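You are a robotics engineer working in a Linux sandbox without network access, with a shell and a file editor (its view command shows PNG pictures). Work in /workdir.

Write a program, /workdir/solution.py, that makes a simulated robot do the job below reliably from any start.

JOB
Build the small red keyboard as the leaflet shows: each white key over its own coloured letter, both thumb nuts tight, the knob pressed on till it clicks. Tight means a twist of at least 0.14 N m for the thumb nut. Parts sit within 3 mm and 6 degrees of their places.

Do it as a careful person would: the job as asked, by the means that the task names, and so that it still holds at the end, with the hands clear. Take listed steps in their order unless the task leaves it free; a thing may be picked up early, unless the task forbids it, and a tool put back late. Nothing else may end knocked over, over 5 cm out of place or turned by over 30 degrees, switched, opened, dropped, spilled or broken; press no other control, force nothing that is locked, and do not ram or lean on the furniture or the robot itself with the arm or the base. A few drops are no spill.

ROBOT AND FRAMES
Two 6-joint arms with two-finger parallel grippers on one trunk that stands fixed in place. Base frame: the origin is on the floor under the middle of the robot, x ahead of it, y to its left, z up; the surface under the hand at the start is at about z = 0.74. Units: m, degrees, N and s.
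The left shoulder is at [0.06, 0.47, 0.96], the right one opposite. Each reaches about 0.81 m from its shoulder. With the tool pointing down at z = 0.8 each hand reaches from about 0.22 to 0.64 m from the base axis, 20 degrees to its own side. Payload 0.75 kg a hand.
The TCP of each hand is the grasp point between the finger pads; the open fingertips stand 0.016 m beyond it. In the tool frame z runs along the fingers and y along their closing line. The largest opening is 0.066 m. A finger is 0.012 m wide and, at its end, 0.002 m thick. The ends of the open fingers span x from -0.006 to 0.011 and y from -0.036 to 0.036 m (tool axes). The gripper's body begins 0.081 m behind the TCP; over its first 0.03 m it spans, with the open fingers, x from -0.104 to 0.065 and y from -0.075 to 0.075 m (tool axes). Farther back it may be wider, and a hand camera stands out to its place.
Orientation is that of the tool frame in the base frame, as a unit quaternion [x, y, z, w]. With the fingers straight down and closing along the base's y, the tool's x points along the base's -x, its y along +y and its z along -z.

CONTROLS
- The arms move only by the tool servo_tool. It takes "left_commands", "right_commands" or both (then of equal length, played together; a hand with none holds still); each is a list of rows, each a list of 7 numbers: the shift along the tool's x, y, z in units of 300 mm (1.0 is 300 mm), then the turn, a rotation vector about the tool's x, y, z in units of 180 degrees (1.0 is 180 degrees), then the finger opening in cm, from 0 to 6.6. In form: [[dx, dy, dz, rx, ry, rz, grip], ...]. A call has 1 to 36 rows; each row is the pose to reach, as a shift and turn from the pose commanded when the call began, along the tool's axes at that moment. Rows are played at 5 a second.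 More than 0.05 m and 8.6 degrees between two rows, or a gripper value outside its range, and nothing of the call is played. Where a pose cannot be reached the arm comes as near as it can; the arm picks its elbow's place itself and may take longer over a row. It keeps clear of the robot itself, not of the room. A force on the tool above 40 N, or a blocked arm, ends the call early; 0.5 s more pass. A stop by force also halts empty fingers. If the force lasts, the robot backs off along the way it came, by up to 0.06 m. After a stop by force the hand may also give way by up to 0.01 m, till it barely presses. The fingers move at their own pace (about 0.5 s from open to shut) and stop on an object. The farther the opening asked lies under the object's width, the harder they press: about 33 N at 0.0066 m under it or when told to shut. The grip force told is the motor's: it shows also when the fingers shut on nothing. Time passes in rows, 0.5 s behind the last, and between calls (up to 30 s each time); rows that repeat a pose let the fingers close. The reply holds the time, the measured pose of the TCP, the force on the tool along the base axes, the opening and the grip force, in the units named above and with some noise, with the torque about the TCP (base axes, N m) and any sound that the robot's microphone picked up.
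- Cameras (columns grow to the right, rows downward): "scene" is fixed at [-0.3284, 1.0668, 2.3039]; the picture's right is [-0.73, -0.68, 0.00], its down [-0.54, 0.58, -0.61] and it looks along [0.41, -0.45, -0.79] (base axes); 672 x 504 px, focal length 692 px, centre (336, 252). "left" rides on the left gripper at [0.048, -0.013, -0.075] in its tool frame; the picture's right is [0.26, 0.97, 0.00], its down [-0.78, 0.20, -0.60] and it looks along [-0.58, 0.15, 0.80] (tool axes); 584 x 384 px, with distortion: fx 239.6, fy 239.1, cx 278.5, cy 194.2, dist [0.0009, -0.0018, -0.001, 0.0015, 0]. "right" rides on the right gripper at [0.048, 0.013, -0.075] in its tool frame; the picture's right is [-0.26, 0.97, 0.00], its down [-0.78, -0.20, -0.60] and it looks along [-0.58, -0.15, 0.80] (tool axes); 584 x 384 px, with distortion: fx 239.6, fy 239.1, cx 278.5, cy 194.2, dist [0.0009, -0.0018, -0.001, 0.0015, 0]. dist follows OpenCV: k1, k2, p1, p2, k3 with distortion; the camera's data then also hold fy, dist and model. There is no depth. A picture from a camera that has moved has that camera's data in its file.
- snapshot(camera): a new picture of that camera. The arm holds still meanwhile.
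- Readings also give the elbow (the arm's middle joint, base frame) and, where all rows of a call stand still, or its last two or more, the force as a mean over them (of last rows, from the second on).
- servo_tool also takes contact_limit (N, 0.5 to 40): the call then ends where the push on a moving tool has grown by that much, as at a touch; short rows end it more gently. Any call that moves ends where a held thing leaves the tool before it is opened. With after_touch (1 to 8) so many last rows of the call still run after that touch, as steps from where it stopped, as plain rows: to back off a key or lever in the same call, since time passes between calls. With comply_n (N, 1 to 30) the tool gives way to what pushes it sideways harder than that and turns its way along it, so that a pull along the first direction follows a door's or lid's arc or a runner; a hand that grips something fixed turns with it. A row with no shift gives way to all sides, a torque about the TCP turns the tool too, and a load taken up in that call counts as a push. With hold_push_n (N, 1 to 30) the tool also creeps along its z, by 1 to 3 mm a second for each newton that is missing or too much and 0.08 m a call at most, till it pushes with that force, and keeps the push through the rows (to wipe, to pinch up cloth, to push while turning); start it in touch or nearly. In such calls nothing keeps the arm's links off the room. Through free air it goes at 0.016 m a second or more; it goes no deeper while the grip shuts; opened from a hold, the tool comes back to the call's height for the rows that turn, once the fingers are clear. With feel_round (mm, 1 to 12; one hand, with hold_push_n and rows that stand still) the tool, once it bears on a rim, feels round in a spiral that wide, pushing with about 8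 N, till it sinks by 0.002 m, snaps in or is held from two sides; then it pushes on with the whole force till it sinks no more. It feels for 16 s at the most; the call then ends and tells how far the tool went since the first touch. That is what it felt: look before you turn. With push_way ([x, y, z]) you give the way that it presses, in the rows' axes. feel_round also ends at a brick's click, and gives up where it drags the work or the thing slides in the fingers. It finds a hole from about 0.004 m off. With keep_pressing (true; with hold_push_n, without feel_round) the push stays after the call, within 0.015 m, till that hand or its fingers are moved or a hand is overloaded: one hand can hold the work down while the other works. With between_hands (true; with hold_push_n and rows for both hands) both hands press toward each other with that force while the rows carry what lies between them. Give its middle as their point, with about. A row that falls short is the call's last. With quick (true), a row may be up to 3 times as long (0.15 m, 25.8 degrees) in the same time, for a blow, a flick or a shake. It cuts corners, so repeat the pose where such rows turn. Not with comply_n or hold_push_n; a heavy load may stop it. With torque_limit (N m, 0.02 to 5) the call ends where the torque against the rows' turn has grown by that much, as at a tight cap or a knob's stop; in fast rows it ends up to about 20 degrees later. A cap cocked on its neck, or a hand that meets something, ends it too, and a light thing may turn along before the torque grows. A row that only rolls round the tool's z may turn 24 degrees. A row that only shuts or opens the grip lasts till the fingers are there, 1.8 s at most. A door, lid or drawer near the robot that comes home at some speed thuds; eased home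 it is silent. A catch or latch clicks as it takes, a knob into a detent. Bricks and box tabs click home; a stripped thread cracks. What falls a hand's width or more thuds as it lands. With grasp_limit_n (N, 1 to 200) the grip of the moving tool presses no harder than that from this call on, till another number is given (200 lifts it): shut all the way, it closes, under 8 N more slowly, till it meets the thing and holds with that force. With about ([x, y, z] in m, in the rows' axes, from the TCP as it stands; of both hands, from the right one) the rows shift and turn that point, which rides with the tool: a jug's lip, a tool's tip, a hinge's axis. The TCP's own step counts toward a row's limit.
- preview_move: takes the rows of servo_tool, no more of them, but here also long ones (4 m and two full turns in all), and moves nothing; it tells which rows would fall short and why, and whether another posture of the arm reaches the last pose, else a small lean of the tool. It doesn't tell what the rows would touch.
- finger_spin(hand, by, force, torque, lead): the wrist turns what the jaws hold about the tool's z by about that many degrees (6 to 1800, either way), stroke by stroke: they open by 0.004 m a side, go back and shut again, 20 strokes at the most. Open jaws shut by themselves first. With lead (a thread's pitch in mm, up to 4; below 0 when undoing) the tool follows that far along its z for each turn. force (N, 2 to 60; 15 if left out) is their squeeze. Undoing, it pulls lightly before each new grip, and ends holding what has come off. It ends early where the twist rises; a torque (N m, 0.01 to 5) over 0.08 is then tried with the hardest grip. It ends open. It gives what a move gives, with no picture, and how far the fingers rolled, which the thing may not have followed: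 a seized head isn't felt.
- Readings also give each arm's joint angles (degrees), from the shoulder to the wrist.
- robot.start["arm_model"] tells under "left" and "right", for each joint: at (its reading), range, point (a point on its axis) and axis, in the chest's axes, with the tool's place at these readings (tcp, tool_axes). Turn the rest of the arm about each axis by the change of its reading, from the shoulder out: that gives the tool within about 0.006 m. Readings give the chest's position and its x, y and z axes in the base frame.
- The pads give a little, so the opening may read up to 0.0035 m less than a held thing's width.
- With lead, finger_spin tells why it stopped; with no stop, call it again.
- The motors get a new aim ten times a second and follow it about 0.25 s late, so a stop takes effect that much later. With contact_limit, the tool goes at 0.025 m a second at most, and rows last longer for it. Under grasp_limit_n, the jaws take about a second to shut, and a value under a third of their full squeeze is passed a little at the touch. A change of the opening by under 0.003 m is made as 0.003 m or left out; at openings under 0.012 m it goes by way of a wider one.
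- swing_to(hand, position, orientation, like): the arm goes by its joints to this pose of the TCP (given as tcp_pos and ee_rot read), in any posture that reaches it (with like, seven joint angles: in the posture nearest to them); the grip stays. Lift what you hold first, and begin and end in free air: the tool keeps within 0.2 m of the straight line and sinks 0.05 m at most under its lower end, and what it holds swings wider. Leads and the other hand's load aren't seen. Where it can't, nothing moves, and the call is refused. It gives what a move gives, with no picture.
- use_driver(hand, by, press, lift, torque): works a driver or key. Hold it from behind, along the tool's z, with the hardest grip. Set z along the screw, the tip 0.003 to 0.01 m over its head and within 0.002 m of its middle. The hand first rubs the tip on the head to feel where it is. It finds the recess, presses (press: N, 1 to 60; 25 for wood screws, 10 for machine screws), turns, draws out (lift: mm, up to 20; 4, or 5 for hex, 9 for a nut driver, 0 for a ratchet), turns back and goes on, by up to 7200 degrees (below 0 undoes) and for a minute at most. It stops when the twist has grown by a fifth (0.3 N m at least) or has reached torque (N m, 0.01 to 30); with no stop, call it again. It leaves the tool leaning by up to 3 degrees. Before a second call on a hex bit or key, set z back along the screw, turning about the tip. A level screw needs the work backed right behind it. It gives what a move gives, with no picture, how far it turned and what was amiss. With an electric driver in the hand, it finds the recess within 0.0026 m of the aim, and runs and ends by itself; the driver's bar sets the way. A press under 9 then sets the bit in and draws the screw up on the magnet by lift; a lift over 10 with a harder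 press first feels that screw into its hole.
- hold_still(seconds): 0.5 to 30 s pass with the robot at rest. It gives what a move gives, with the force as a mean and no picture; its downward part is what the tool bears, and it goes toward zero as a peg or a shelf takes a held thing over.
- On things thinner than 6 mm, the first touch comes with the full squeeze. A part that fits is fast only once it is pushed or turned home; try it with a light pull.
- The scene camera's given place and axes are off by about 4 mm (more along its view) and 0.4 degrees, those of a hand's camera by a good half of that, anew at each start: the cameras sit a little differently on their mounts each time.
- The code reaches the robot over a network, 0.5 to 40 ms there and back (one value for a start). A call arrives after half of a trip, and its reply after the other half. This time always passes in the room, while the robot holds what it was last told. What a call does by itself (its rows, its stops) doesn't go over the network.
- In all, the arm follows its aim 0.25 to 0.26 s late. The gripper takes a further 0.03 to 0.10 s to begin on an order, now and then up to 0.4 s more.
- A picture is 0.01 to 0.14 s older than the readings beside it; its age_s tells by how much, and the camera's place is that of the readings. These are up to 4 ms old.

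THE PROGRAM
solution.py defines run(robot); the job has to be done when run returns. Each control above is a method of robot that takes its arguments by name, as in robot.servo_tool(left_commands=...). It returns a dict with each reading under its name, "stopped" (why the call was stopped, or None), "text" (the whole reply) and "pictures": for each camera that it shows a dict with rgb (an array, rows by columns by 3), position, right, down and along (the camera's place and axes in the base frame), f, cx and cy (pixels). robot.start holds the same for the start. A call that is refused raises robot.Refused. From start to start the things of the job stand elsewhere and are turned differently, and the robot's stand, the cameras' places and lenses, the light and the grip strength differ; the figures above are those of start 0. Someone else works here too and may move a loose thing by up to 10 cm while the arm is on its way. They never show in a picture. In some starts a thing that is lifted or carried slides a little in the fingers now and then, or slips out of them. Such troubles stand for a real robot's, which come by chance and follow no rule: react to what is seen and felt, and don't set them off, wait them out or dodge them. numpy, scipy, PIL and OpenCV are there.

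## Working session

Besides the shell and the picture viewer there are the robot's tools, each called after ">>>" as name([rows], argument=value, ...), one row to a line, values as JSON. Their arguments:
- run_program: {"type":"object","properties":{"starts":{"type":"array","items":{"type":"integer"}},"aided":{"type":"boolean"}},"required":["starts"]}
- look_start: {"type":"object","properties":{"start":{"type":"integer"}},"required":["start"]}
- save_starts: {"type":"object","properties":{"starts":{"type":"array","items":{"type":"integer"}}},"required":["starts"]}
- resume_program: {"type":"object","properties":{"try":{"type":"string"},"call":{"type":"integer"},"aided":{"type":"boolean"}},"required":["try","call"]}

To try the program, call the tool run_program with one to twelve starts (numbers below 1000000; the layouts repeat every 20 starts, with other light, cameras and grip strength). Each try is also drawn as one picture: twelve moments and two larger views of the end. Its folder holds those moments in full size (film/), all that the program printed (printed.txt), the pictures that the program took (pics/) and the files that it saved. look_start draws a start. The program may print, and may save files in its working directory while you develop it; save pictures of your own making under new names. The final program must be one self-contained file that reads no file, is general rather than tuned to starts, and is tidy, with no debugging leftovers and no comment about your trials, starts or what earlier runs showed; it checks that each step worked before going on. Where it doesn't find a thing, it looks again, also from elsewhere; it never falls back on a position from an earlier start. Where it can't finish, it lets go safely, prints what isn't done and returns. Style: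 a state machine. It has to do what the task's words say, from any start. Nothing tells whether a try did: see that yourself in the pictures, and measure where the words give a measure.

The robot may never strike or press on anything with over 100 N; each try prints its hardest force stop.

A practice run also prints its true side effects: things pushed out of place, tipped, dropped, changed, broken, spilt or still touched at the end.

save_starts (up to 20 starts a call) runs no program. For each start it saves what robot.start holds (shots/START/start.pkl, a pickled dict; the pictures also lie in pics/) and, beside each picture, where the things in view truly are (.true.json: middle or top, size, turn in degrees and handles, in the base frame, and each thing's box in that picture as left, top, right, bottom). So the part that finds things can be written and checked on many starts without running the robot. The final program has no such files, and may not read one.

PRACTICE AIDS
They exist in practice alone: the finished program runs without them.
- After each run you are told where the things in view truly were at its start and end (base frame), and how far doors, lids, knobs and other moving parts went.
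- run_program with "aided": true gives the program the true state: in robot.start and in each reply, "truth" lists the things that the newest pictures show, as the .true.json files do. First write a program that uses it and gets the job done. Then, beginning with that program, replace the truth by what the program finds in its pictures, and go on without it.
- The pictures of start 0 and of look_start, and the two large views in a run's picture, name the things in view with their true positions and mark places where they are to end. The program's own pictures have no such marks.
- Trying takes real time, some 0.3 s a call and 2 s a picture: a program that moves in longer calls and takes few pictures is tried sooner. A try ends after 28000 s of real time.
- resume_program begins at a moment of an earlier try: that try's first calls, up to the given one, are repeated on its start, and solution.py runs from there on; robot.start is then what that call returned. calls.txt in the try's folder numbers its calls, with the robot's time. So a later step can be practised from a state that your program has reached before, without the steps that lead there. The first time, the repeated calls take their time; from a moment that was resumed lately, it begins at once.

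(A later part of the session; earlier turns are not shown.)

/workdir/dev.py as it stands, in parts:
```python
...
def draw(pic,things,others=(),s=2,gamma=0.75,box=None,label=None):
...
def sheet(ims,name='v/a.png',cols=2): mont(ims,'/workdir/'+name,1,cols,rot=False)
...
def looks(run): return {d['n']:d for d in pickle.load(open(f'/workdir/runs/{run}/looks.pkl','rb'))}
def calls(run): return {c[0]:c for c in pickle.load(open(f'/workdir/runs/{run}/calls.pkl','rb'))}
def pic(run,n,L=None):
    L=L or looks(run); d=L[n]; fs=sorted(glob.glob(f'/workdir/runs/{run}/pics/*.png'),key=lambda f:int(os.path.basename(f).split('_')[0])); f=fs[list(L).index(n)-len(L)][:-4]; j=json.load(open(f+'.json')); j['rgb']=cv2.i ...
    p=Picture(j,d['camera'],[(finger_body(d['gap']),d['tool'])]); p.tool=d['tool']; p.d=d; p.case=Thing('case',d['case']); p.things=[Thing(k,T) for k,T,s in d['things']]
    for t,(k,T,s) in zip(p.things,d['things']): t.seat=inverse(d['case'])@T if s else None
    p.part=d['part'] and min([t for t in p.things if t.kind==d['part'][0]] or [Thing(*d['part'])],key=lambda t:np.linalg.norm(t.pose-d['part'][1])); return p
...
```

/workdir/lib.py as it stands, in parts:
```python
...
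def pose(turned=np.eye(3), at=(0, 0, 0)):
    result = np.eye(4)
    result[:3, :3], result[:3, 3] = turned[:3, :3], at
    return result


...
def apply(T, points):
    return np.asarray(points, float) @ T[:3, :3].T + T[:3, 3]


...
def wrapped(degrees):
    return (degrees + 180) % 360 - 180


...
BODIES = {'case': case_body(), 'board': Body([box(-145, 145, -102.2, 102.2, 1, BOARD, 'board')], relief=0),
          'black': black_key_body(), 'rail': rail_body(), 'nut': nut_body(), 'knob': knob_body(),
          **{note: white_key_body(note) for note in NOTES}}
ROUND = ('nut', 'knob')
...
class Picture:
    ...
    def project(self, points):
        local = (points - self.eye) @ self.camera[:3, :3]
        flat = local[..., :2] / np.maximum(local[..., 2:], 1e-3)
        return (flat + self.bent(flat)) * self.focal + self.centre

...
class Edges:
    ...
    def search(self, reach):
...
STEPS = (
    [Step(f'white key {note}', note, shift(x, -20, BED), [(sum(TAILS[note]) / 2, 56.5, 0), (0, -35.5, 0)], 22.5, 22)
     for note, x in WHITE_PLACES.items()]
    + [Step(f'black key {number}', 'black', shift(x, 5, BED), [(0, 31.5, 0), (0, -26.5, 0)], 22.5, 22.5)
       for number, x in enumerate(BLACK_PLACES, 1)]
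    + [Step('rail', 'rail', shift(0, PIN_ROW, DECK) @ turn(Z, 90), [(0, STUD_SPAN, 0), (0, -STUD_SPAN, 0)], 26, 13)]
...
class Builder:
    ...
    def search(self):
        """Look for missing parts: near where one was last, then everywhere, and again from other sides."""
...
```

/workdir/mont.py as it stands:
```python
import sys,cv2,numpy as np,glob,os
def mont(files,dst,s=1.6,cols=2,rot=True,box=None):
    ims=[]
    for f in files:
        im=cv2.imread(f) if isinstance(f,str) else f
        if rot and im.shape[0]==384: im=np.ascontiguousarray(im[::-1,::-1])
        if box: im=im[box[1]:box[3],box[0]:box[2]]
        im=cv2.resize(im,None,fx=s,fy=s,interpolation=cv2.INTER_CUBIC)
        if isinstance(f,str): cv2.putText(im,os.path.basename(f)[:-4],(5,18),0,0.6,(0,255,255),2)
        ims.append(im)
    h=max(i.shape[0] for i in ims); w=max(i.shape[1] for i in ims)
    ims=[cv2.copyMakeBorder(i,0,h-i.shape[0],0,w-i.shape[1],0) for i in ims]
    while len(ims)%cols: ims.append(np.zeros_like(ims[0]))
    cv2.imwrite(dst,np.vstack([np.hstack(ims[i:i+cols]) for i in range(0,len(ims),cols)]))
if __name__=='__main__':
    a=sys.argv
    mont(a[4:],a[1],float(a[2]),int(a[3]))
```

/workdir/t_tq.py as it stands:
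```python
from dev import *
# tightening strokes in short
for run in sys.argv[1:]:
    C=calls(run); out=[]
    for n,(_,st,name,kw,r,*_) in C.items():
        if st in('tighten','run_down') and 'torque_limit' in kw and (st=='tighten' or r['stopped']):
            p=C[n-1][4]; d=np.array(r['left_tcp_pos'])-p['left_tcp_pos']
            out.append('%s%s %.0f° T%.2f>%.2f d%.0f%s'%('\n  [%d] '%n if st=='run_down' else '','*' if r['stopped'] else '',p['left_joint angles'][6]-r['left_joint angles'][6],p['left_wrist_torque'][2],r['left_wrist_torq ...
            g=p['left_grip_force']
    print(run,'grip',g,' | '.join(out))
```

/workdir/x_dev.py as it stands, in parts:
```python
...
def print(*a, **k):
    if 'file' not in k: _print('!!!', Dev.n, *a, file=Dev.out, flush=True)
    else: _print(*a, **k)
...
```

View /workdir/v/a.png

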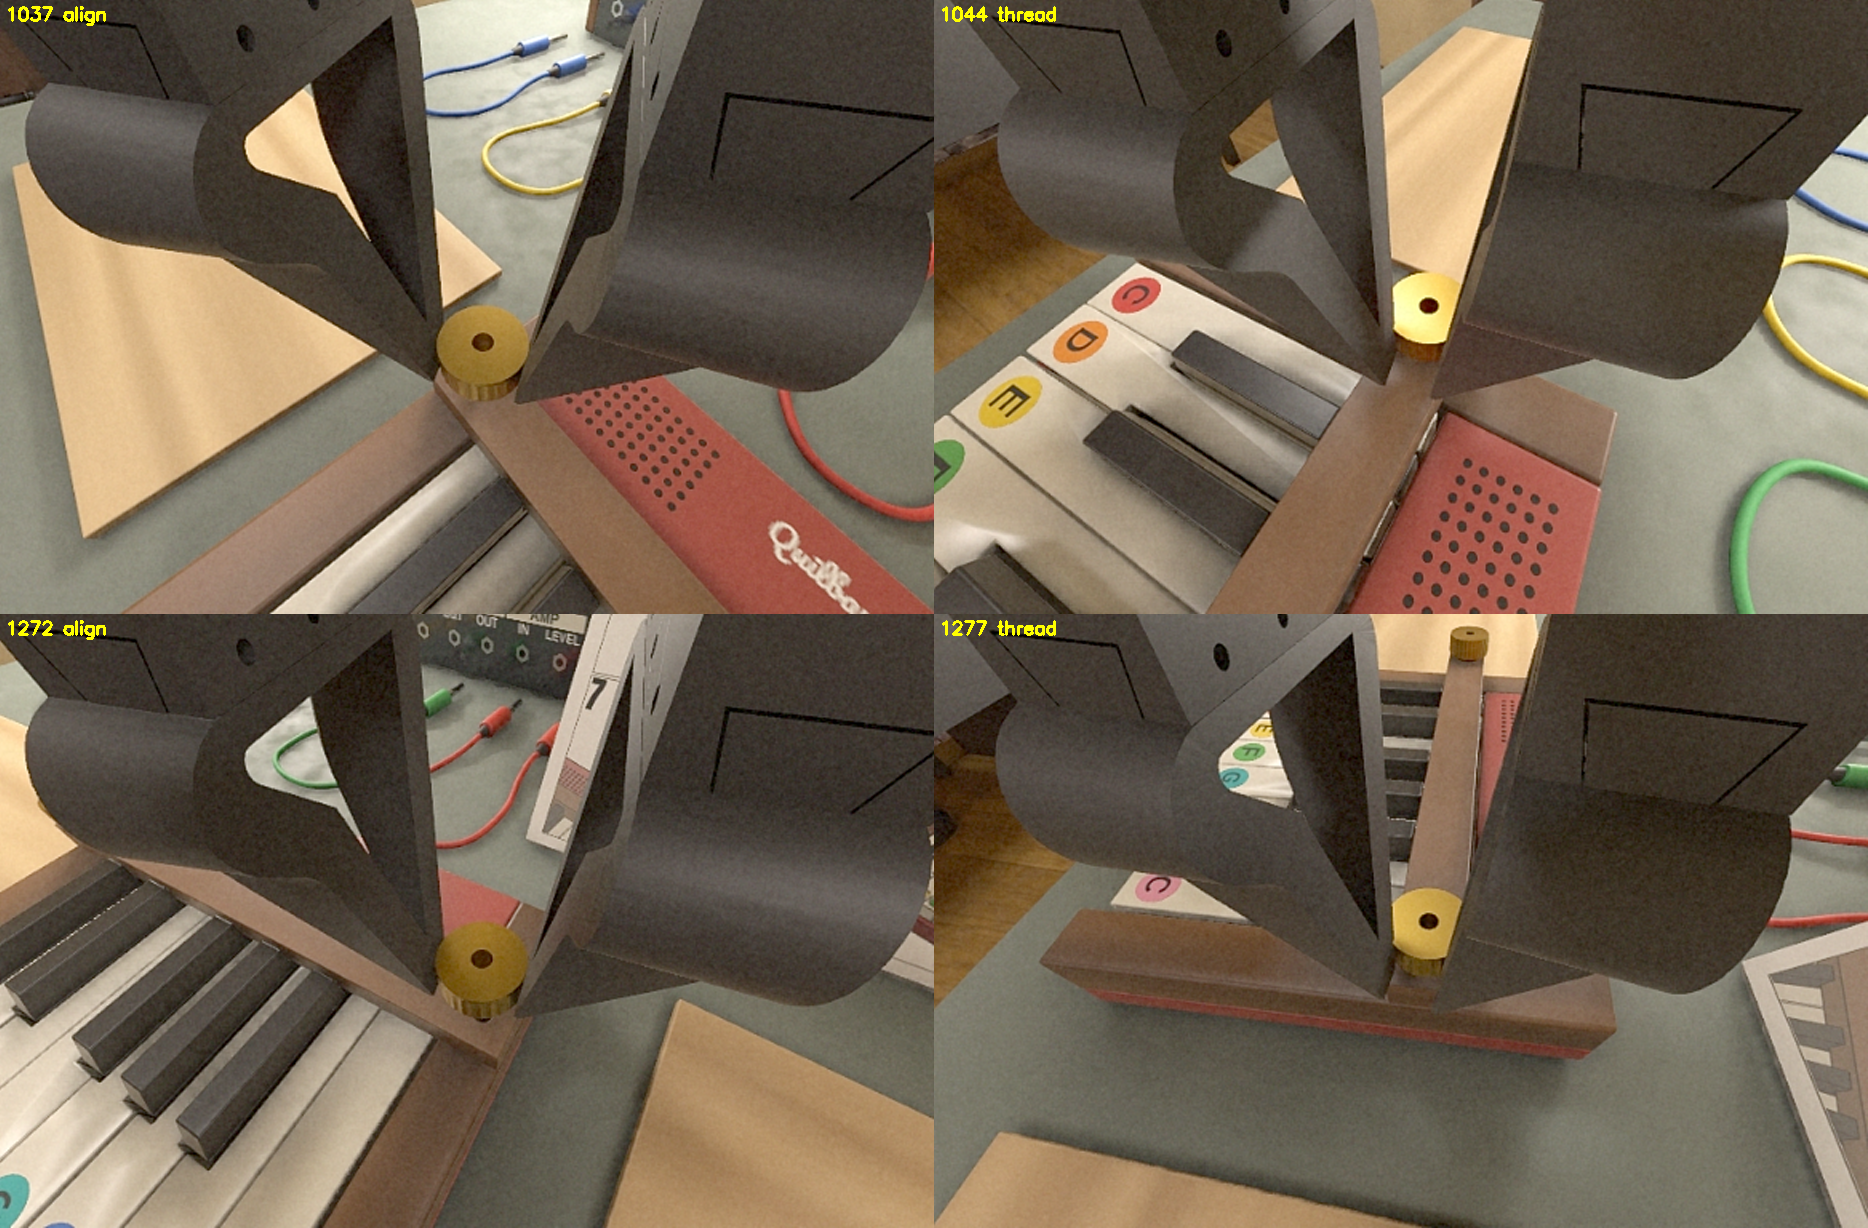

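```bash
cd /workdir; export OMP_NUM_THREADS=1 OPENBLAS_NUM_THREADS=1; ls runs/027_start0 | grep -v state; grep -h '!!!' runs/027_start*/dev.txt runs/028_start*/dev.txt| cut -c1-120; python t_tq.py 027_start0 027_start1 027_start2 027_start3 | cut -c1-220; awk '/THREAD/{f=1} /CHECK/{if(f)exit} f' runs/027_start1/dev.txt | cut -c1-130
```

```text
calls.pkl
calls.txt
dev.txt
film
film.png
looks.pkl
pics
printed.txt
solution.py
!!! 289 pick: the fingers do not get down beside the part
!!! 315 thread: the part has not gone onto its pins
!!! 448 The keyboard is built.
!!! 256 pick: the fingers do not get down beside the part
!!! 282 thread: the part has not gone onto its pins
!!! 435 The keyboard is built.
!!! 152 thread: the part has not gone onto its pins
!!! 163 thread: the part has not gone onto its pins
!!! 256 run_down: the nut is not between the fingers
!!! 357 thread: the part has not gone onto its pins
!!! 371 thread: the part has not gone onto its pins
!!! 467 tighten: the nut is not between the fingers
!!! 491 tighten: the nut is not between the fingers
!!! 599 The keyboard is built.
!!! 466 The keyboard is built.
!!! 309 align: the hand does not come to rest where it should
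!!! 472 The keyboard is built.
!!! 124 insert: the part has not gone onto its pins
!!! 221 run_down: the nut is not between the fingers
!!! 468 The keyboard is built.
027_start0 grip 33.1 
  [244] * 52° T0.10>-0.15 d1 | * 16° T-0.14>0.02 d0 |  18° T0.06>0.23 d1 |  17° T-0.07>0.32 d1 |  18° T-0.04>0.26 d1 | * 15° T-0.06>-0.17 d1 | 
  [381] * 60° T0.06>-0.26 d0 |  17° T0.00>0.12 d0 |  18° T0.02>0.16 d1 |  17° T0.04>0.16 d1 |  18° T0.13>0.14 d0 | * 4° T-0.09>-0.03 d0
027_start1 grip 31.6 
  [209] * 49° T0.09>-0.27 d0 |  17° T-0.09>0.14 d0 |  18° T0.09>0.09 d1 |  18° T0.10>0.19 d0 |  17° T0.19>0.31 d0 | * 2° T-0.09>-0.09 d0 | 
  [346] * 43° T0.09>-0.22 d0 |  17° T-0.16>0.25 d0 |  18° T0.03>0.25 d1 |  17° T0.03>0.26 d0 |  18° T0.16>0.24 d1 | * 1° T-0.06>-0.33 d0
027_start2 grip 22.3 
  [256] * 138° T0.21>-0.13 d7 LOST | 
  [272] * 24° T0.06>-0.14 d2 |  17° T-0.11>0.13 d1 |  18° T0.12>0.19 d0 |  17° T-0.11>0.18 d1 |  18° T0.19>0.19 d0 | * 22° T-0.10>-0.06 d0 | 
  [463] * 112° T0.15>-0.38 d3 | 
  [482] * 73° T0.18>-0.31 d9 |  17° T-0.10>0.16 d3 | 
  [508] * 2° T0.00>-0.19 d3 |  17° T-0.14>0.16 d4 |  17° T0.17>0.20 d2 |  17° T-0.12>0.26 d2 |  17° T0.19>0.21 d3 | * 5° T-0.13>-0.08 d1
027_start3 grip 31.0 
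  [214] * 44° T0.08>-0.34 d0 |  17° T-0.05>0.33 d1 |  18° T0.10>0.25 d1 |  17° T-0.01>0.26 d0 |  17° T0.10>0.24 d1 | * 1° T-0.09>-0.18 d0 | 
  [373] * 61° T0.11>-0.33 d1 |  17° T-0.14>0.22 d1 |  18° T0.01>0.25 d0 |  17° T-0.11>0.24 d0 |  18° T0.00>0.21 d1 | * 3° T-0.18>-0.09 d0
153 THREAD
    [156] see_load 0.82/36 [ 0.   0.   0.1  0.6  0.  -0. ]
    held True [-0.6  0.2  2.   0.   1.5 -0.1]
    off seat [0.6 1.3]
    [161] stroke [123.5 285.    8.    0.1] turned 285 False tips [-0.8 -0.5  6.8]
164 RUN_DOWN
    [169] stroke [125.  285.    8.    0.1] turned 284 False tips [-0.8 -1.   8.4]
    [176] stroke [125.  285.    8.    0.1] turned 285 False tips [-1.6 -0.8  8.3]
    [183] stroke [125.  285.    8.    0.1] turned 285 False tips [-0.5 -2.3  7.9]
    [190] stroke [125.  285.    8.    0.1] turned 285 False tips [-0.8 -2.5  8. ]
    [197] stroke [125.  285.    8.    0.1] turned 285 False tips [-1.2 -2.6  7.6]
    [204] stroke [125.  285.    8.    0.1] turned 284 False tips [-2.2 -1.9  7.6]
      [209]  stopped in row 7 (left hand): the torque grew by the amount asked; the commanded pose is now the measured one
    [211] stroke [125.  285.    8.    0.1] turned 191 True tips [-1.  -2.5  7.7]
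211 TIGHTEN
    [216] stroke [-21.5  18.    1.5   0.3] turned 17 False tips [-0.5 -2.2  7.7]
    [221] stroke [-111.5   18.     1.5    0.3] turned 17 False tips [-1.4 -1.9  7.2]
    [226] stroke [-21.5  18.    1.5   0.3] turned 17 False tips [-0.4 -1.7  7.3]
    [231] stroke [-111.5   18.     1.5    0.3] turned 17 False tips [-0.2 -1.7  7.1]
      [234]  stopped in row 3 (left hand): the torque grew by the amount asked; the commanded pose is now the measured one
    [236] stroke [-21.5  24.    1.5   0.1] turned 1 True tips [-0.2 -0.9  7.1]grep: runs/028_start*/dev.txt: No such file or directory
```

```bash
cd /workdir; export OMP_NUM_THREADS=1 OPENBLAS_NUM_THREADS=1; cat > t_th.py <<'EOF'
from dev import *
np.set_printoptions(precision=1)
for run in sys.argv[1:]:
    C=calls(run); prev=''
    for n,(_,st,name,kw,r,_) in C.items():
        if st=='thread' and prev!='thread':
            out=[]; p=C[n-1][4]
            for k in range(n,n+2):
                q=C[k][4]
                if 'left_tcp_pos' in q: out.append('d%s fz %.0f tz %.2f gap %.1f %s'%((np.array(q['left_tcp_pos'])-p['left_tcp_pos'])*1000,q['left_ft_force'][2],q['left_wrist_torque'][2],q['left_finger_gap']*1000,q.get('heard') or ''))
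            print(run[-3:],n,' | '.join(out))
        prev=st
EOF
python t_th.py $(ls runs | grep 030_); python t_th.py $(ls runs | grep 027_) | cut -c1-60
```

```text
120 1308 d[ 0.1  0.2 -5.8] fz 5 tz 0.07 gap 21.6  | d[-0.5  2.2 -8.1] fz 6 tz -0.20 gap 22.0 
120 1420 d[ 0.1 -0.4 -6.5] fz 2 tz 0.01 gap 21.6  | d[ 0.6  1.5 -7.1] fz 4 tz -0.25 gap 21.6 
122 1285 d[-0.6  0.2 -6.3] fz 6 tz 0.04 gap 21.8  | d[-1.1  0.5 -7.3] fz 5 tz -0.26 gap 21.8 
122 1418 d[-0.8 -0.1 -6.6] fz 6 tz 0.05 gap 21.3  | d[ -2.8 -10.2  -6.6] fz 1 tz -0.28 gap 15.6 
123 979 d[ 0.1 -0.5 -3.3] fz 12 tz 0.07 gap 21.2  | d[  0.6 -10.2  -5.8] fz 2 tz -0.14 gap 11.2 
123 1126 d[ 0.2 -0.1 -4.4] fz 7 tz -0.06 gap 21.2  | d[-2.1 -9.2 -6.2] fz 4 tz -0.13 gap 12.0 
124 1041 d[ 0.4  0.5 -5.9] fz 9 tz 0.05 gap 21.3  | d[ 2.7 -9.8 -6. ] fz 2 tz -0.18 gap 12.4 
124 1274 d[-0.2  0.5 -6.7] fz 3 tz -0.03 gap 21.6  | d[ -2.7 -10.3  -6.3] fz 0 tz -0.13 gap 12.7 
127 1002 d[ 0.4  0.  -6.3] fz 6 tz -0.02 gap 21.8  | d[ 2.3 -7.4 -6.3] fz 1 tz -0.18 gap 16.0 
127 1022 d[-0.5  0.  -7.2] fz 5 tz 0.02 gap 14.4  | d[-1.  -6.4 -7.8] fz -2 tz 0.06 gap 0.0 
127 1513 d[-0.1  0.  -6. ] fz 5 tz 0.02 gap 21.8  | d[-1.1 -8.7 -6.4] fz -0 tz -0.40 gap 18.2 
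128 1100 d[-0.2  0.1 -6.1] fz 7 tz 0.04 gap 21.3  | d[-0.7 -9.7 -6.1] fz 2 tz -0.29 gap 15.0 
128 1248 d[-0.1 -0.1 -3.9] fz 8 tz 0.07 gap 21.8  | d[-2.1 -6.5 -7. ] fz 0 tz -0.37 gap 18.9 
131 1049 d[-0.8 -0.3 -4.8] fz 8 tz 0.13 gap 21.6  | d[-2.3  0.7 -7.5] fz 7 tz -0.39 gap 21.9 
131 1152 d[ 0.6 -0.3 -2.7] fz 8 tz 0.11 gap 21.4  | d[-1.4 -9.4 -5.5] fz -1 tz -0.23 gap 16.6 
134 1130 d[-0.5 -0.4 -4.7] fz 6 tz -0.03 gap 21.5  | d[  0.5 -14.3  -4.5] fz -0 tz 0.04 gap 0.0 
134 1244 d[ 0.3  0.1 -0.3] fz 29 tz -0.06 gap 21.5  | d[0.  1.3 0. ] fz 31 tz -0.10 gap 21.5 
rt0 189 d[-0.7 -0.5 -6.7] fz 3 tz 0.03 gap 21.8  | d[-0.6 -0
rt0 313 d[ 0.3 -0.9 -3.3] fz 8 tz -0.07 gap 21.6  | d[ 0.2 -
rt0 326 d[-0.4 -0.3 -2.9] fz 9 tz 0.03 gap 21.6  | d[-0.9 -0
rt1 154 d[ 0.1  0.1 -5.7] fz 5 tz -0.05 gap 21.4  | d[ 0.1  
rt1 280 d[ 0.1 -0.4 -2.1] fz 12 tz -0.04 gap 21.9  | d[ 0.  
rt1 291 d[ 0.1 -0.1 -4.1] fz 9 tz 0.08 gap 21.9  | d[ 0.1 -0
rt2 150 d[ 1.2 -1.3 -2.6] fz 11 tz 0.08 gap 22.0  | d[ 1.3 -
rt2 161 d[ 1.2 -0.5 -2.7] fz 10 tz -0.08 gap 22.0  | d[ 1.1 
rt2 201 d[ 0.3  0.  -2.3] fz 9 tz 0.06 gap 21.6  | d[-0.3  0
rt2 355 d[ 1.  -1.8 -0.7] fz 6 tz 0.12 gap 21.8  | d[ 1.  -1
rt2 369 d[ 0.4 -0.1 -3.1] fz 8 tz 0.08 gap 21.8  | d[ 0.3 -0
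rt2 408 d[-0.8 -0.2 -5.1] fz 7 tz 0.07 gap 21.4  | d[-0.7 -0
rt3 159 d[-0.4 -0.7 -5.7] fz 8 tz 0.04 gap 21.9  | d[-0.3 -0
rt3 318 d[-0.1 -1.  -4.9] fz 9 tz -0.02 gap 21.4  | d[-0.1 -
rt4 160 d[-0.9  0.2 -6.3] fz 5 tz 0.05 gap 21.6  | d[-0.9  0
rt4 320 d[-0.7  0.3 -6.8] fz 6 tz 0.02 gap 21.6  | d[-0.7  0
rt7 166 d[ 0.5  0.5 -5.6] fz 2 tz 0.01 gap 22.0  | d[ 0.5  0
rt7 319 d[ 1.   0.1 -5.5] fz 7 tz -0.15 gap 22.0  | d[ 1.   
```

```bash
cd /workdir; export OMP_NUM_THREADS=1 OPENBLAS_NUM_THREADS=1; cat t_tr.py; python - <<'EOF'
from dev import *
C=calls('030_start124')
print([n for n in range(1100,1135) if 'truth' in C[n][4]])
t=C[1108][4].get('truth'); print(type(t), len(t) if t else 0); print([x for x in t if 'nut' in str(x) or 'knob' in str(x)] if t else None)
print(C[1210][4]['stopped']); print([k for k in C[1210][4]])
EOF
```

```text
from dev import *
for run in sys.argv[1:]:
    L=looks(run); C=calls(run); txt=open(f'runs/{run}/dev.txt').read().split('\n')
    for n,d in L.items():
        if d['state'] in('align','insert','press'):
            tr=C[n][4].get('truth',[]); m=apply(d['part'][1],BODIES[d['part'][0]].centre); case=[t for t in tr if 'case' in t['name']]
            if not case or len(tr)<2: continue
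            c0=1000*np.array(case[0]['centre'])-apply(d['case'],(0,0,30))
            t=min([t for t in tr if 'case' not in t['name']],key=lambda t:np.linalg.norm(1000*np.array(t['centre'])-c0-m))
            print(n,d['state'][:5],d['part'][0],'true tilt',t['tilt'],'yaw %.0f'%(t['yaw']-case[0]['yaw']),'height',round(1000*np.diff(t['foot_top_z'])[0]),'d',(1000*np.array(t['centre'])-c0*(1,1,0)-m).round(1),[l.strip()[6:] for l in txt if f'[{n}] see_load' in l])
[1100, 1101, 1102, 1103, 1104, 1105, 1106, 1107, 1108, 1109, 1110, 1111, 1112, 1113, 1114, 1115, 1116, 1117, 1118, 1119, 1120, 1121, 1122, 1123, 1124, 1125, 1126, 1127, 1128, 1129, 1130, 1131, 1132, 1133, 1134]
<class 'list'> 16
[{'name': 'thumb nut', 'centre': [0.475, 0.346, 0.797], 'size': [0.022, 0.022, 0.013], 'yaw': -135.0, 'tilt': 0, 'foot_top_z': [0.79, 0.803]}]
stopped in row 13 (left hand): the torque grew by the amount asked; the commanded pose is now the measured one
['stopped', 'time_s', 'left_tcp_pos', 'left_ee_rot', 'left_ft_force', 'left_wrist_torque', 'left_finger_gap', 'left_grip_force', 'left_joint angles', 'left_elbow', 'right_tcp_pos', 'right_ee_rot', 'right_ft_force', 'right_wrist_torque', 'right_finger_gap', 'right_grip_force', 'right_joint angles', 'right_elbow', "left joints allow a turn about the tool's z of", 'chest position', 'chest axes', 'stopped in row 13 (left hand)', 'truth']
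```

```bash
cd /workdir; export OMP_NUM_THREADS=1 OPENBLAS_NUM_THREADS=1; cat > t_tq.py <<'EOF'
from dev import *
# tightening strokes with the true turn of the nut against the case
def true(r,tcp):
    tr=r.get('truth',[]); nuts=[t for t in tr if 'nut' in t['name'] and np.linalg.norm(np.array(t['centre'])-tcp)<.04]; case=[t for t in tr if 'case' in t['name']]
    return (nuts[0]['yaw'] if nuts else np.nan, case[0]['yaw'] if case else np.nan)
for run in sys.argv[1:]:
    C=calls(run); out=[]
    for n,(_,st,name,kw,r,*_) in C.items():
        if st in('tighten','run_down') and 'torque_limit' in kw and (st=='tighten' or r['stopped']) and n+2 in C:
            p=C[n-1][4]; tcp=np.array(p['left_tcp_pos']); a,b=true(C[n-2][4],tcp),true(C[n+2][4],tcp)
            out.append('%s%s%.0f° n%.0f c%.0f T%.2f%s'%('\n [%d] '%n if st=='run_down' else '','*' if r['stopped'] else '',p['left_joint angles'][6]-r['left_joint angles'][6],wrapped(a[0]-b[0]),wrapped(a[1]-b[1]),r['left_wrist_torque'][2],' LOST' if r['left_finger_gap']<.017 else ''))
            g=p['left_grip_force']
    if out: print(run,'grip',g,' | '.join(out))
EOF
python t_tq.py 030_start120 030_start124 030_start127 030_start128
```

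```text
030_start120 grip 21.1 
 [1349] *200° n-174 c0 T-0.23 | 18° n4 c0 T0.11 | 18° n4 c0 T0.07 | 17° n2 c0 T0.21 | *1° n2 c0 T-0.15 | 13° n2 c0 T0.26 | 
 [1461] *195° nnan c0 T-0.24 | 17° nnan c0 T0.19 | 17° nnan c0 T0.24 | 17° nnan c0 T0.22 | 23° nnan c0 T0.31 | 
 [1508] *26° nnan c0 T-0.29 | 17° nnan c0 T0.21 | 17° nnan c0 T0.30 | 17° nnan c1 T0.16 | 24° nnan c0 T0.17 | 
 [1551] *31° nnan c0 T-0.39 | 17° nnan c1 T0.19 | 17° nnan c-1 T0.43 | 
 [1587] *17° nnan c0 T-0.26 | 17° nnan c0 T0.16 | 18° nnan c0 T0.33 | 17° nnan c2 T0.15 LOST | 
 [1626] *13° nnan c0 T-0.21 | 17° nnan c0 T0.21 | 17° nnan c0 T0.32 | 16° nnan c0 T0.33 | 23° nnan c0 T0.34 | 
 [1670] *18° nnan c0 T-0.23 | 16° nnan c0 T0.27 | 17° nnan c0 T0.35 | 17° nnan c0 T0.34 | *17° nnan c0 T0.02 | 13° nnan c0 T0.20
030_start124 grip 22.6 
 [1103] *188° n-172 c0 T-0.15 | 17° n2 c0 T0.18 | 18° n0 c0 T0.30 | 17° n1 c0 T0.21 | 24° n1 c0 T0.28 | 
 [1147] *11° n0 c0 T-0.14 | 17° n2 c0 T0.28 | 17° n1 c0 T0.34 | 17° n1 c0 T0.32 | 23° n1 c0 T0.36 | 
 [1190] *13° n0 c0 T-0.17 | 17° n0 c0 T0.27 | 17° n1 c0 T0.25 | 17° n1 c0 T0.36 | *16° n0 c0 T-0.10 | 13° n0 c0 T0.15 | 
 [1336] *204° n-164 c0 T-0.17 | 17° n2 c0 T0.22 | 18° n4 c0 T0.15 | 17° n2 c0 T0.18 | 24° n3 c0 T0.16 | 
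 [1382] *5° n1 c0 T-0.26 | 17° n3 c0 T0.32 | 17° n1 c0 T0.35 | 17° n2 c0 T0.36 | *14° n0 c0 T-0.13 | 13° n0 c0 T0.30
030_start127 grip 25.3 
 [1080] *172° n160 c0 T-0.34 | 17° n1 c0 T0.24 | 18° n1 c0 T0.17 | 18° n1 c0 T0.14 | 23° n3 c0 T0.19 | 
 [1124] *6° n7 c0 T-0.28 | 17° n1 c0 T0.30 | 18° n1 c0 T0.29 | 17° n1 c-1 T0.22 | 24° n2 c0 T0.21 | 
 [1166] *14° n0 c0 T-0.20 | 17° n1 c0 T0.38 | 18° n0 c0 T0.37 | 16° n1 c0 T0.42 | 24° n1 c0 T0.27 | 
 [1211] *17° n0 c0 T-0.19 | 17° n0 c0 T0.36 | 18° n1 c0 T0.30 | 17° n0 c0 T0.37 | 23° n1 c0 T0.29 | 
 [1254] *47° n1 c0 T-0.24 | 17° n0 c0 T0.25 | 17° n1 c0 T0.29 | 17° n0 c0 T0.22 | 23° n1 c0 T0.34 | 
 [1297] *18° n-1 c0 T-0.23 | 17° n1 c0 T0.31 | 17° n0 c0 T0.33 | 17° n0 c0 T0.26 | 24° n0 c0 T0.26 | 
 [1341] *17° n0 c0 T-0.33 | 17° n0 c0 T0.23 | 18° n0 c0 T0.27 | 18° n0 c0 T0.19 | 23° n1 c0 T0.30 | 
 [1384] *21° n0 c0 T-0.22 | 16° n0 c0 T0.24 | 18° n0 c0 T0.21 | 18° n0 c0 T0.16 | 24° n1 c0 T0.32 | 
 [1427] *53° n-1 c0 T-0.58 | 17° n2 c-1 T0.29 | 18° n2 c1 T0.25 | 17° n-1 c-1 T0.31 | *19° n0 c0 T-0.04 | 13° n0 c0 T0.24 | 
 [1580] *67° nnan c0 T-0.15 | 17° nnan c0 T0.20 | 18° nnan c1 T0.20 | 17° nnan c0 T0.18 | 24° nnan c0 T0.16 | 
 [1623] *18° nnan c0 T-0.18 | 17° nnan c0 T0.21 | 17° nnan c0 T0.23 | 17° nnan c0 T0.23 | 24° nnan c0 T0.28 | 
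 [1666] *4° nnan c0 T-0.35 | 17° nnan c0 T0.44 | 18° nnan c0 T0.24 | 
 [1701] *3° nnan c0 T-0.15 | 17° nnan c0 T0.25 | 18° nnan c0 T0.33 | 18° nnan c1 T0.17 | 24° nnan c0 T0.14 | 
 [1743] *6° nnan c0 T-0.14 | 17° nnan c0 T0.19 | 17° nnan c0 T0.33 | 17° nnan c1 T0.20 | 24° nnan c0 T0.23 | 
 [1787] *7° nnan c0 T-0.16 | 17° nnan c0 T0.27 | 17° nnan c0 T0.34 | 16° nnan c0 T0.31 | 23° nnan c0 T0.17 | 
 [1830] *9° nnan c0 T-0.16 | 17° nnan c0 T0.36 | 17° nnan c0 T0.27 | 17° nnan c0 T0.17 | *14° nnan c0 T-0.06 | 13° nnan c0 T0.33
030_start128 grip 28.4 
 [1162] *204° n-171 c0 T-0.23 | 18° n3 c0 T0.24 | 18° n3 c0 T0.17 | 18° n2 c0 T0.13 | *1° n2 c0 T-0.16 | 14° n1 c0 T0.23 | 
 [1294] *27° nnan c-1 T-0.26 | 17° nnan c1 T0.33 | 17° nnan c0 T0.29 | 17° nnan c0 T0.28 | *16° nnan c0 T-0.27 | 13° nnan c0 T0.23
```

```bash
cd /workdir; grep -l finger_spin x_*.py runs/*/solution.py 2>/dev/null | head; grep -h finger_spin x_nut*.py | cut -c1-200; for d in $(grep -l finger_spin runs/*/solution.py | xargs -n1 dirname | tail -4); do echo $d; grep -i "spin\|twist\|N m" $d/printed.txt | cut -c1-330 | tail -6; done
```

```text
x_nut4.py
runs/016_start10/solution.py
runs/017_start10/solution.py
runs/020_start10/solution.py
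runs/021_start10/solution.py
        r = robot.finger_spin(hand='left', by=60, force=15, torque=lim, lead=0.8); L.read(r); L.aim = L.joints; print(r['text'].split('chest axes')[1][60:], yaw())
runs/016_start10
   | left_tcp_pos: [0.4518, 0.3898, 0.8009]; left_ft_force: [-1.1, 0.5, -0.1]; left_mean force: [-0.85, 0.3, 0.11]; left_wrist_torque: [0.01, -0.13, 0.02]; left_finger_gap: 0.0661; left_grip_force: 0.0; fingers rolled: 224.0; strokes: 5; stopped: the twist at the wrist rose to the torque asked for
runs/017_start10
at [-5.01  7.62 -6.25]   | ft_force: [2.3, -1.0, -0.2]; wrist_torque: [-0.04, 0.02, -0.07]; finger_gap: 0.0658; fingers rolled: 35.0; strokes: 2; stopped: the twist at the wrist rose to the torque asked for
runs/020_start10
  File "solution.py", line 901, in main
runs/021_start10
```

```bash
cd /workdir; cat x_nut4.py | cut -c1-220; cat runs/021_start10/printed.txt | cut -c1-260 | tail -32; cat runs/020_start10/printed.txt | cut -c1-200 | tail -22
```

```text
def main(robot):
    S = restore(robot, '019_start10/state_160.pkl'); B = S['B']; B.robot = robot; L, R = B.arms; L.read(robot.start); held, seat = S['held'], S['seat']
    guides = apply(held, [(0, 0, 0)])
    goal = lambda h, yaw=90 + 115: B.case @ shift(*seat[:2, 3], h) @ turn(Z, yaw) @ inverse(held)
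    p = L.look(); RAIL = shift(0, PIN_ROW, DECK); BUILT = Body(CASE.pieces + [q.moved(RAIL) for q in BODIES['rail'].pieces[:1]])
    fs = [fit([p], BUILT, B.case @ shift(x, y), stiffness([3, 3, .3], [.05, .05, 1.5]), [(BODIES['nut'], B.case @ seat)], 4) for x in (-2, 0, 2) for y in (-2, 0, 2)]
    f = max(fs, key=lambda f: f.score); print(np.array([f.score for f in fs]), tw(inverse(B.case) @ f.pose)); B.case = shift(*f.pose[:2, 3], 740) @ turn(Z, heading(f.pose[:3, 0]))
    def yaw(): return [t['yaw'] for t in robot.snapshot(camera='left')['truth'] if 'nut' in t['name']]
    def still():
        r = robot.servo_tool(left_commands=[[0.0] * 6 + [L.opening / 10]] * 8); return r['left_wrist_torque'][2]
    for lim, h in ((0.12, 15), (0.14, 15), (0.17, 15), (0.2, 15), (0.23, 15), (0.26, 15), (0.2, 19), (0.23, 19), (0.14, 15), (0.17, 15)):
        L.settle(goal(DECK + h), guides, .7); L.relax(); L.grip(0, grasp_limit_n=200); j = L.joints[5]
        ok = L.roll(24, 1.5, torque_limit=lim)
        print(lim, h, 'turned %.1f' % np.degrees(j - L.joints[5]), (L.reply['stopped'] or '')[:18], L.reading('wrist_torque')[2], ok and [still(), still()], L.reading('grip_force'), end=' ')
        L.relax(); L.grip(33); print(yaw())
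    for lim in (0.2, 0.3):
        L.settle(goal(DECK + 15), guides, .7); L.relax()
        r = robot.finger_spin(hand='left', by=60, force=15, torque=lim, lead=0.8); L.read(r); L.aim = L.joints; print(r['text'].split('chest axes')[1][60:], yaw())
[0.47 0.53 0.26 0.47 0.54 0.56 0.48 0.73 0.35] [ 1.08 -1.16  0.64 -0.14 -0.   -0.72]
0.12 15 turned 2.0 stopped in row 3 ( -0.15 False 22.5 [67.0]
0.14 15 turned 2.3 stopped in row 3 ( -0.09 False 23.1 [65.0]
0.17 15 turned 23.2  0.23 [0.09, 0.1] 22.8 [62.0]
0.2 15 turned 3.1 stopped in row 4 ( -0.16 False 23.4 [60.0]
0.23 15 turned 5.6 stopped in row 6 ( -0.14 False 23.3 [59.0]
0.26 15 turned 23.0  0.2 [0.26, 0.19] 22.7 [57.0]
0.2 19 turned 5.2 stopped in row 6 ( 0.0 False 23.0 [56.0]
0.23 19 turned 23.2  0.12 [0.15, 0.14] 23.4 [54.0]
0.14 15 turned 7.1 stopped in row 6 ( -0.01 False 23.0 [54.0]
0.17 15 turned 7.3 stopped in row 7 ( -0.16 False 22.8 [54.0]
, 1.0]]
fingers rolled: 12.0
strokes: 3
stopped: the arm has no room for the strokes [54.0]
s rolled: 60.0
strokes: 1 [50.0]
calls 95 real 172 cpu 1
0.12 15 turned 23.5  0.1 [0.14, 0.08] 22.8 [-176.0]
0.14 15 turned 23.6  0.14 [0.13, 0.14] 23.2 [159.0]
0.17 15 turned 23.6  0.06 [0.07, 0.05] 23.0 [135.0]
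0.2 15 turned 23.2  0.15 [0.11, 0.13] 22.9 [112.0]
0.23 15 turned 23.5  0.14 [0.16, 0.17] 23.0 [90.0]
0.26 15 turned 23.7  0.13 [0.14, 0.17] 22.3 [66.0]
0.2 19 turned 23.5  0.11 [0.13, 0.11] 23.4 [42.0]
0.23 19 turned 23.6  0.06 [0.07, 0.02] 23.5 [18.0]
0.2 12 turned 23.3  0.12 [0.1, 0.09] 23.4 [13.0]
Traceback (most recent call last):
  File "solution.py", line 921, in run
    try: main(rec)
         ~~~~^^^^^
  File "solution.py", line 901, in main
    L.settle(goal(DECK + h), guides, .7); L.relax(); L.grip(0, grasp_limit_n=200); j = L.joints[5]
    ~~~~~~~~^^^^^^^^^^^^^^^^^^^^^^^^^^^^
  File "solution.py", line 717, in settle
    raise Trouble('the hand does not come to rest where it should')
<run_path>.Trouble: the hand does not come to rest where it should

calls 99 real 156 cpu 1
```

```bash
cd /workdir; export OMP_NUM_THREADS=1 OPENBLAS_NUM_THREADS=1; python - <<'EOF'
from dev import *
import re
rows=[]
for run in sorted(os.listdir('runs')):
    if run[:3] not in('027','030'): continue
    C=calls(run)
    for n,(_,st,name,kw,r,*_) in C.items():
        if st=='tighten' and 'torque_limit' in kw and kw['torque_limit']<0.4:
            p=C[n-1][4]; q=C[n-2]; back=q[3]['left_commands'][-1][5] if 'left_commands' in q[3] else 0
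            rows.append((kw['torque_limit'],np.sign(back),p['left_wrist_torque'][2],int(re.search(r'row (\d+)',r['stopped']).group(1)) if r['stopped'] else 0,r['left_wrist_torque'][2],p['left_grip_force']))
rows=np.array(rows)
for lim in np.unique(rows[:,0]):
  for s in (-1,0,1):
    R=rows[(rows[:,0]==lim)&(rows[:,1]==s)]
    if len(R): R=R[np.argsort(R[:,2])]; print(lim,s,' '.join('%.2f:%s'%(a[2],'r%d'%a[3] if a[3] else '(%.2f)'%a[4]) for a in R))
EOF
```

```text
0.15 -1 -0.18:r4 -0.13:r5 -0.13:r10 -0.10:r17 -0.10:r8 -0.09:r4 -0.09:r3 -0.09:r4 -0.06:r13 -0.06:r3 0.03:r15 0.04:r12
0.15 1 -0.05:r13 -0.04:r11 -0.02:r13 0.00:r11 0.00:(0.23) 0.02:r13 0.02:r3 0.03:r3 0.06:(0.17) 0.06:(0.26) 0.07:(0.21) 0.07:(0.14) 0.08:(0.29) 0.08:(0.34) 0.09:(0.19) 0.09:r15 0.10:(0.36) 0.11:(0.34) 0.12:(0.30) 0.12:(0.27) 0.12:r11 0.13:r8 0.13:r14 0.13:(0.31) 0.13:(0.32) 0.14:(0.17) 0.14:(0.16) 0.14:(0.16) 0.15:r11 0.15:(0.28) 0.17:(0.28) 0.17:r12 0.18:(0.47) 0.19:(0.28)
0.3 -1 -0.16:(0.25) -0.14:r14 -0.14:(0.22) -0.13:(0.37) -0.12:(0.26) -0.12:(0.26) -0.11:(0.13) -0.11:(0.18) -0.11:(0.25) -0.11:(0.31) -0.11:(0.24) -0.10:r11 -0.10:(0.16) -0.09:(0.14) -0.09:(0.29) -0.07:(0.32) -0.05:(0.33) -0.01:(0.26) 0.00:(0.12) 0.01:(0.28) 0.03:(0.26) 0.03:(0.20) 0.04:(0.16) 0.10:(0.19)
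0.3 0 -0.14:(0.16)
0.3 1 -0.04:(0.26) 0.00:(0.21) 0.01:(0.25) 0.02:(0.16) 0.02:(0.22) 0.03:(0.25) 0.03:(0.34) 0.05:(0.24) 0.06:(0.23) 0.09:(0.24) 0.09:(0.09) 0.09:(0.34) 0.10:(0.24) 0.10:(0.25) 0.10:(0.23) 0.12:(0.19) 0.12:(0.31) 0.13:(0.14) 0.13:(0.32) 0.16:(0.24) 0.17:(0.20) 0.19:(0.19) 0.19:(0.31) 0.19:(0.21)
```

```bash
cd /workdir; export OMP_NUM_THREADS=1 OPENBLAS_NUM_THREADS=1; awk '/^1126|1125 THREAD/{f=1} f' runs/030_start123/dev.txt | grep -v "settle\|hover" | cut -c1-150 | head -32; echo ......; awk '/1129 THREAD/{f=1} f' runs/030_start134/dev.txt | grep -v "settle\|hover" | cut -c1-150 | head -24
```

```text
1125 THREAD
    [1129] see_load 0.37/18 [-0.2  1.2 -0.2 -0.4 -0.1  0. ]
    held True [13.2  0.5  0.4  0.7  1.2 -0.2]
    off seat [ 3.  -0.8]
!!! 1129 thread: the part has not gone onto its pins
1129 RECOVER
      [1130]  stopped in row 4 (left hand): the held thing left the tool; the commanded pose is now the measured one
!!! 1130 recover: the part has slipped from the fingers
1130 RECOVER
1132 FIND_NUT
    [1141] follow_case 0.69/901 [ 0.8 -0.8  1.5  0.  -0.1  0.1]
    [1141] seen_in_seat 0.37/32 [ 0.1  0.1  4.  -0.3  0.   0. ]
    [1144] follow_case 0.71/679 [-0.5  0.9  0.4  0.  -0.  -0. ]
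    [1144] seen_in_seat 0.35/71 [-0.  -0.2  6.2  5.1 -0.   0. ]
    [1148] follow_case 0.76/320 [-0.8 -0.1  0.7 -0.   0.   0.1]
    [1148] seen_in_seat 0.28/109 [-0.1  0.   4.7  3.3 -0.1  0. ]
!!! 1148 right thumb nut: not seen in its seat
1148 SEARCH
    forgot []
    stock 16 []
1157 CHOOSE right thumb nut
1157 SEARCH
    forgot []
    forgot []
    forgot []
    stock 17 [('nut', [225, 254, 745], 101)]
1219 CHOOSE right thumb nut
    no plan nut [224.5 253.8 745. ]
!!! 1219 right thumb nut: no way to grip it
1219 SEARCH
    forgot ['nut']
    stock 16 []
......
1129 THREAD
      [1131]  stopped in row 13 (left hand): the held thing left the tool; the commanded pose is now the measured one
!!! 1131 thread: the part has slipped from the fingers
1131 RECOVER
1133 SEARCH
    forgot []
    stock 16 []
1143 CHOOSE left thumb nut
    plan nut [ 369.3 -107.1  753.3] tilt 0 right cost 3.4 tips [0. 0. 4.] pitch 0 open 36 rest [342.1 -20.  746. ] tilt 0
1143 INSPECT
    [1147] seen 0.78/36 [-1.2  0.   1.   0.1 -0.1  0.1]
    plan nut [ 368.1 -107.1  754.3] tilt 0 right cost 3.4 tips [0. 0. 4.] pitch 0 open 36 rest [342.1 -20.  746. ] tilt 0
1147 PICK
    gap 21.7 at [-1.3  0.2 -0.2 -0.1 -0.1 -0.2]
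1155 SET_DOWN
    [1160] see_load 0.78/35 [-0.5  0.8 -1.  -0.1  0.1 -0. ]
    held True [-0.5 -0.4 -1.2  0.1 -0.1 -0. ]
1164 CHOOSE left thumb nut
    plan nut [342.1 -20.  752.5] tilt 0 left cost 0.0 tips [0. 0. 4.] pitch 0 open 36 
1164 INSPECT
    [1169] seen 0.82/37 [0.9 1.9 0.2 0.  0.1 0. ]
    plan nut [343.8 -21.3 752.7] tilt 0 left cost 0.0 tips [0. 0. 4.] pitch 0 open 36 
1169 PICK
    gap 21.5 at [ 0.4 -1.1  2.4  0.2  0.  -0.1]
```

```bash
cd /workdir; export OMP_NUM_THREADS=1 OPENBLAS_NUM_THREADS=1; cat > t_crop.py <<'EOF'
from dev import *
# crops round a step's seat: RUN:n:stepindex ...
ims=[]
for a in sys.argv[1:]:
    run,n,k=a.split(':'); p=pic(run,int(n)); st=STEPS[int(k)]; T=p.case.pose@st.seat; c=p.project(apply(T,BODIES[st.kind].centre)); c=p.size-1-c
    h=60 if st.kind in ROUND else 90; c=np.clip(c,h,p.size-h); s=180/h
    ims.append(draw(p,[],s=s,gamma=.8,box=(c[0]-h,c[1]-h,c[0]+h,c[1]+h),label=run[-3:]+':'+n))
sheet(ims,cols=4)
EOF
python t_crop.py 030_start123:1141:15 030_start123:1144:15 030_start123:1148:15 030_start123:1151:15 030_start134:1136:14 030_start134:1139:14 030_start134:1142:14 030_start124:1053:14 2>&1 | tail -3; python -c "
from dev import *
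for r in('030_start123','030_start134'): print([n for n in looks(r) if 1125<n<1160])"
```

```text
    L=L or looks(run); d=L[n]; fs=sorted(glob.glob(f'/workdir/runs/{run}/pics/*.png'),key=lambda f:int(os.path.basename(f).split('_')[0])); f=fs[list(L).index(n)-len(L)][:-4]; j=json.load(open(f+'.json')); j['rgb']=cv2.imread(f+'.png')[...,::-1]
                         ~^^^
KeyError: 1136
[1129, 1135, 1138, 1141, 1144, 1148, 1151, 1154, 1157]
[1128, 1137, 1140, 1143, 1147, 1151]
```

```bash
cd /workdir; export OMP_NUM_THREADS=1 OPENBLAS_NUM_THREADS=1; python t_crop.py 030_start123:1141:15 030_start123:1144:15 030_start123:1148:15 030_start123:1151:15 030_start134:1137:14 030_start134:1140:14 030_start134:1143:14 030_start124:1053:14 2>&1 | tail -3
```

```text
(no output)
```

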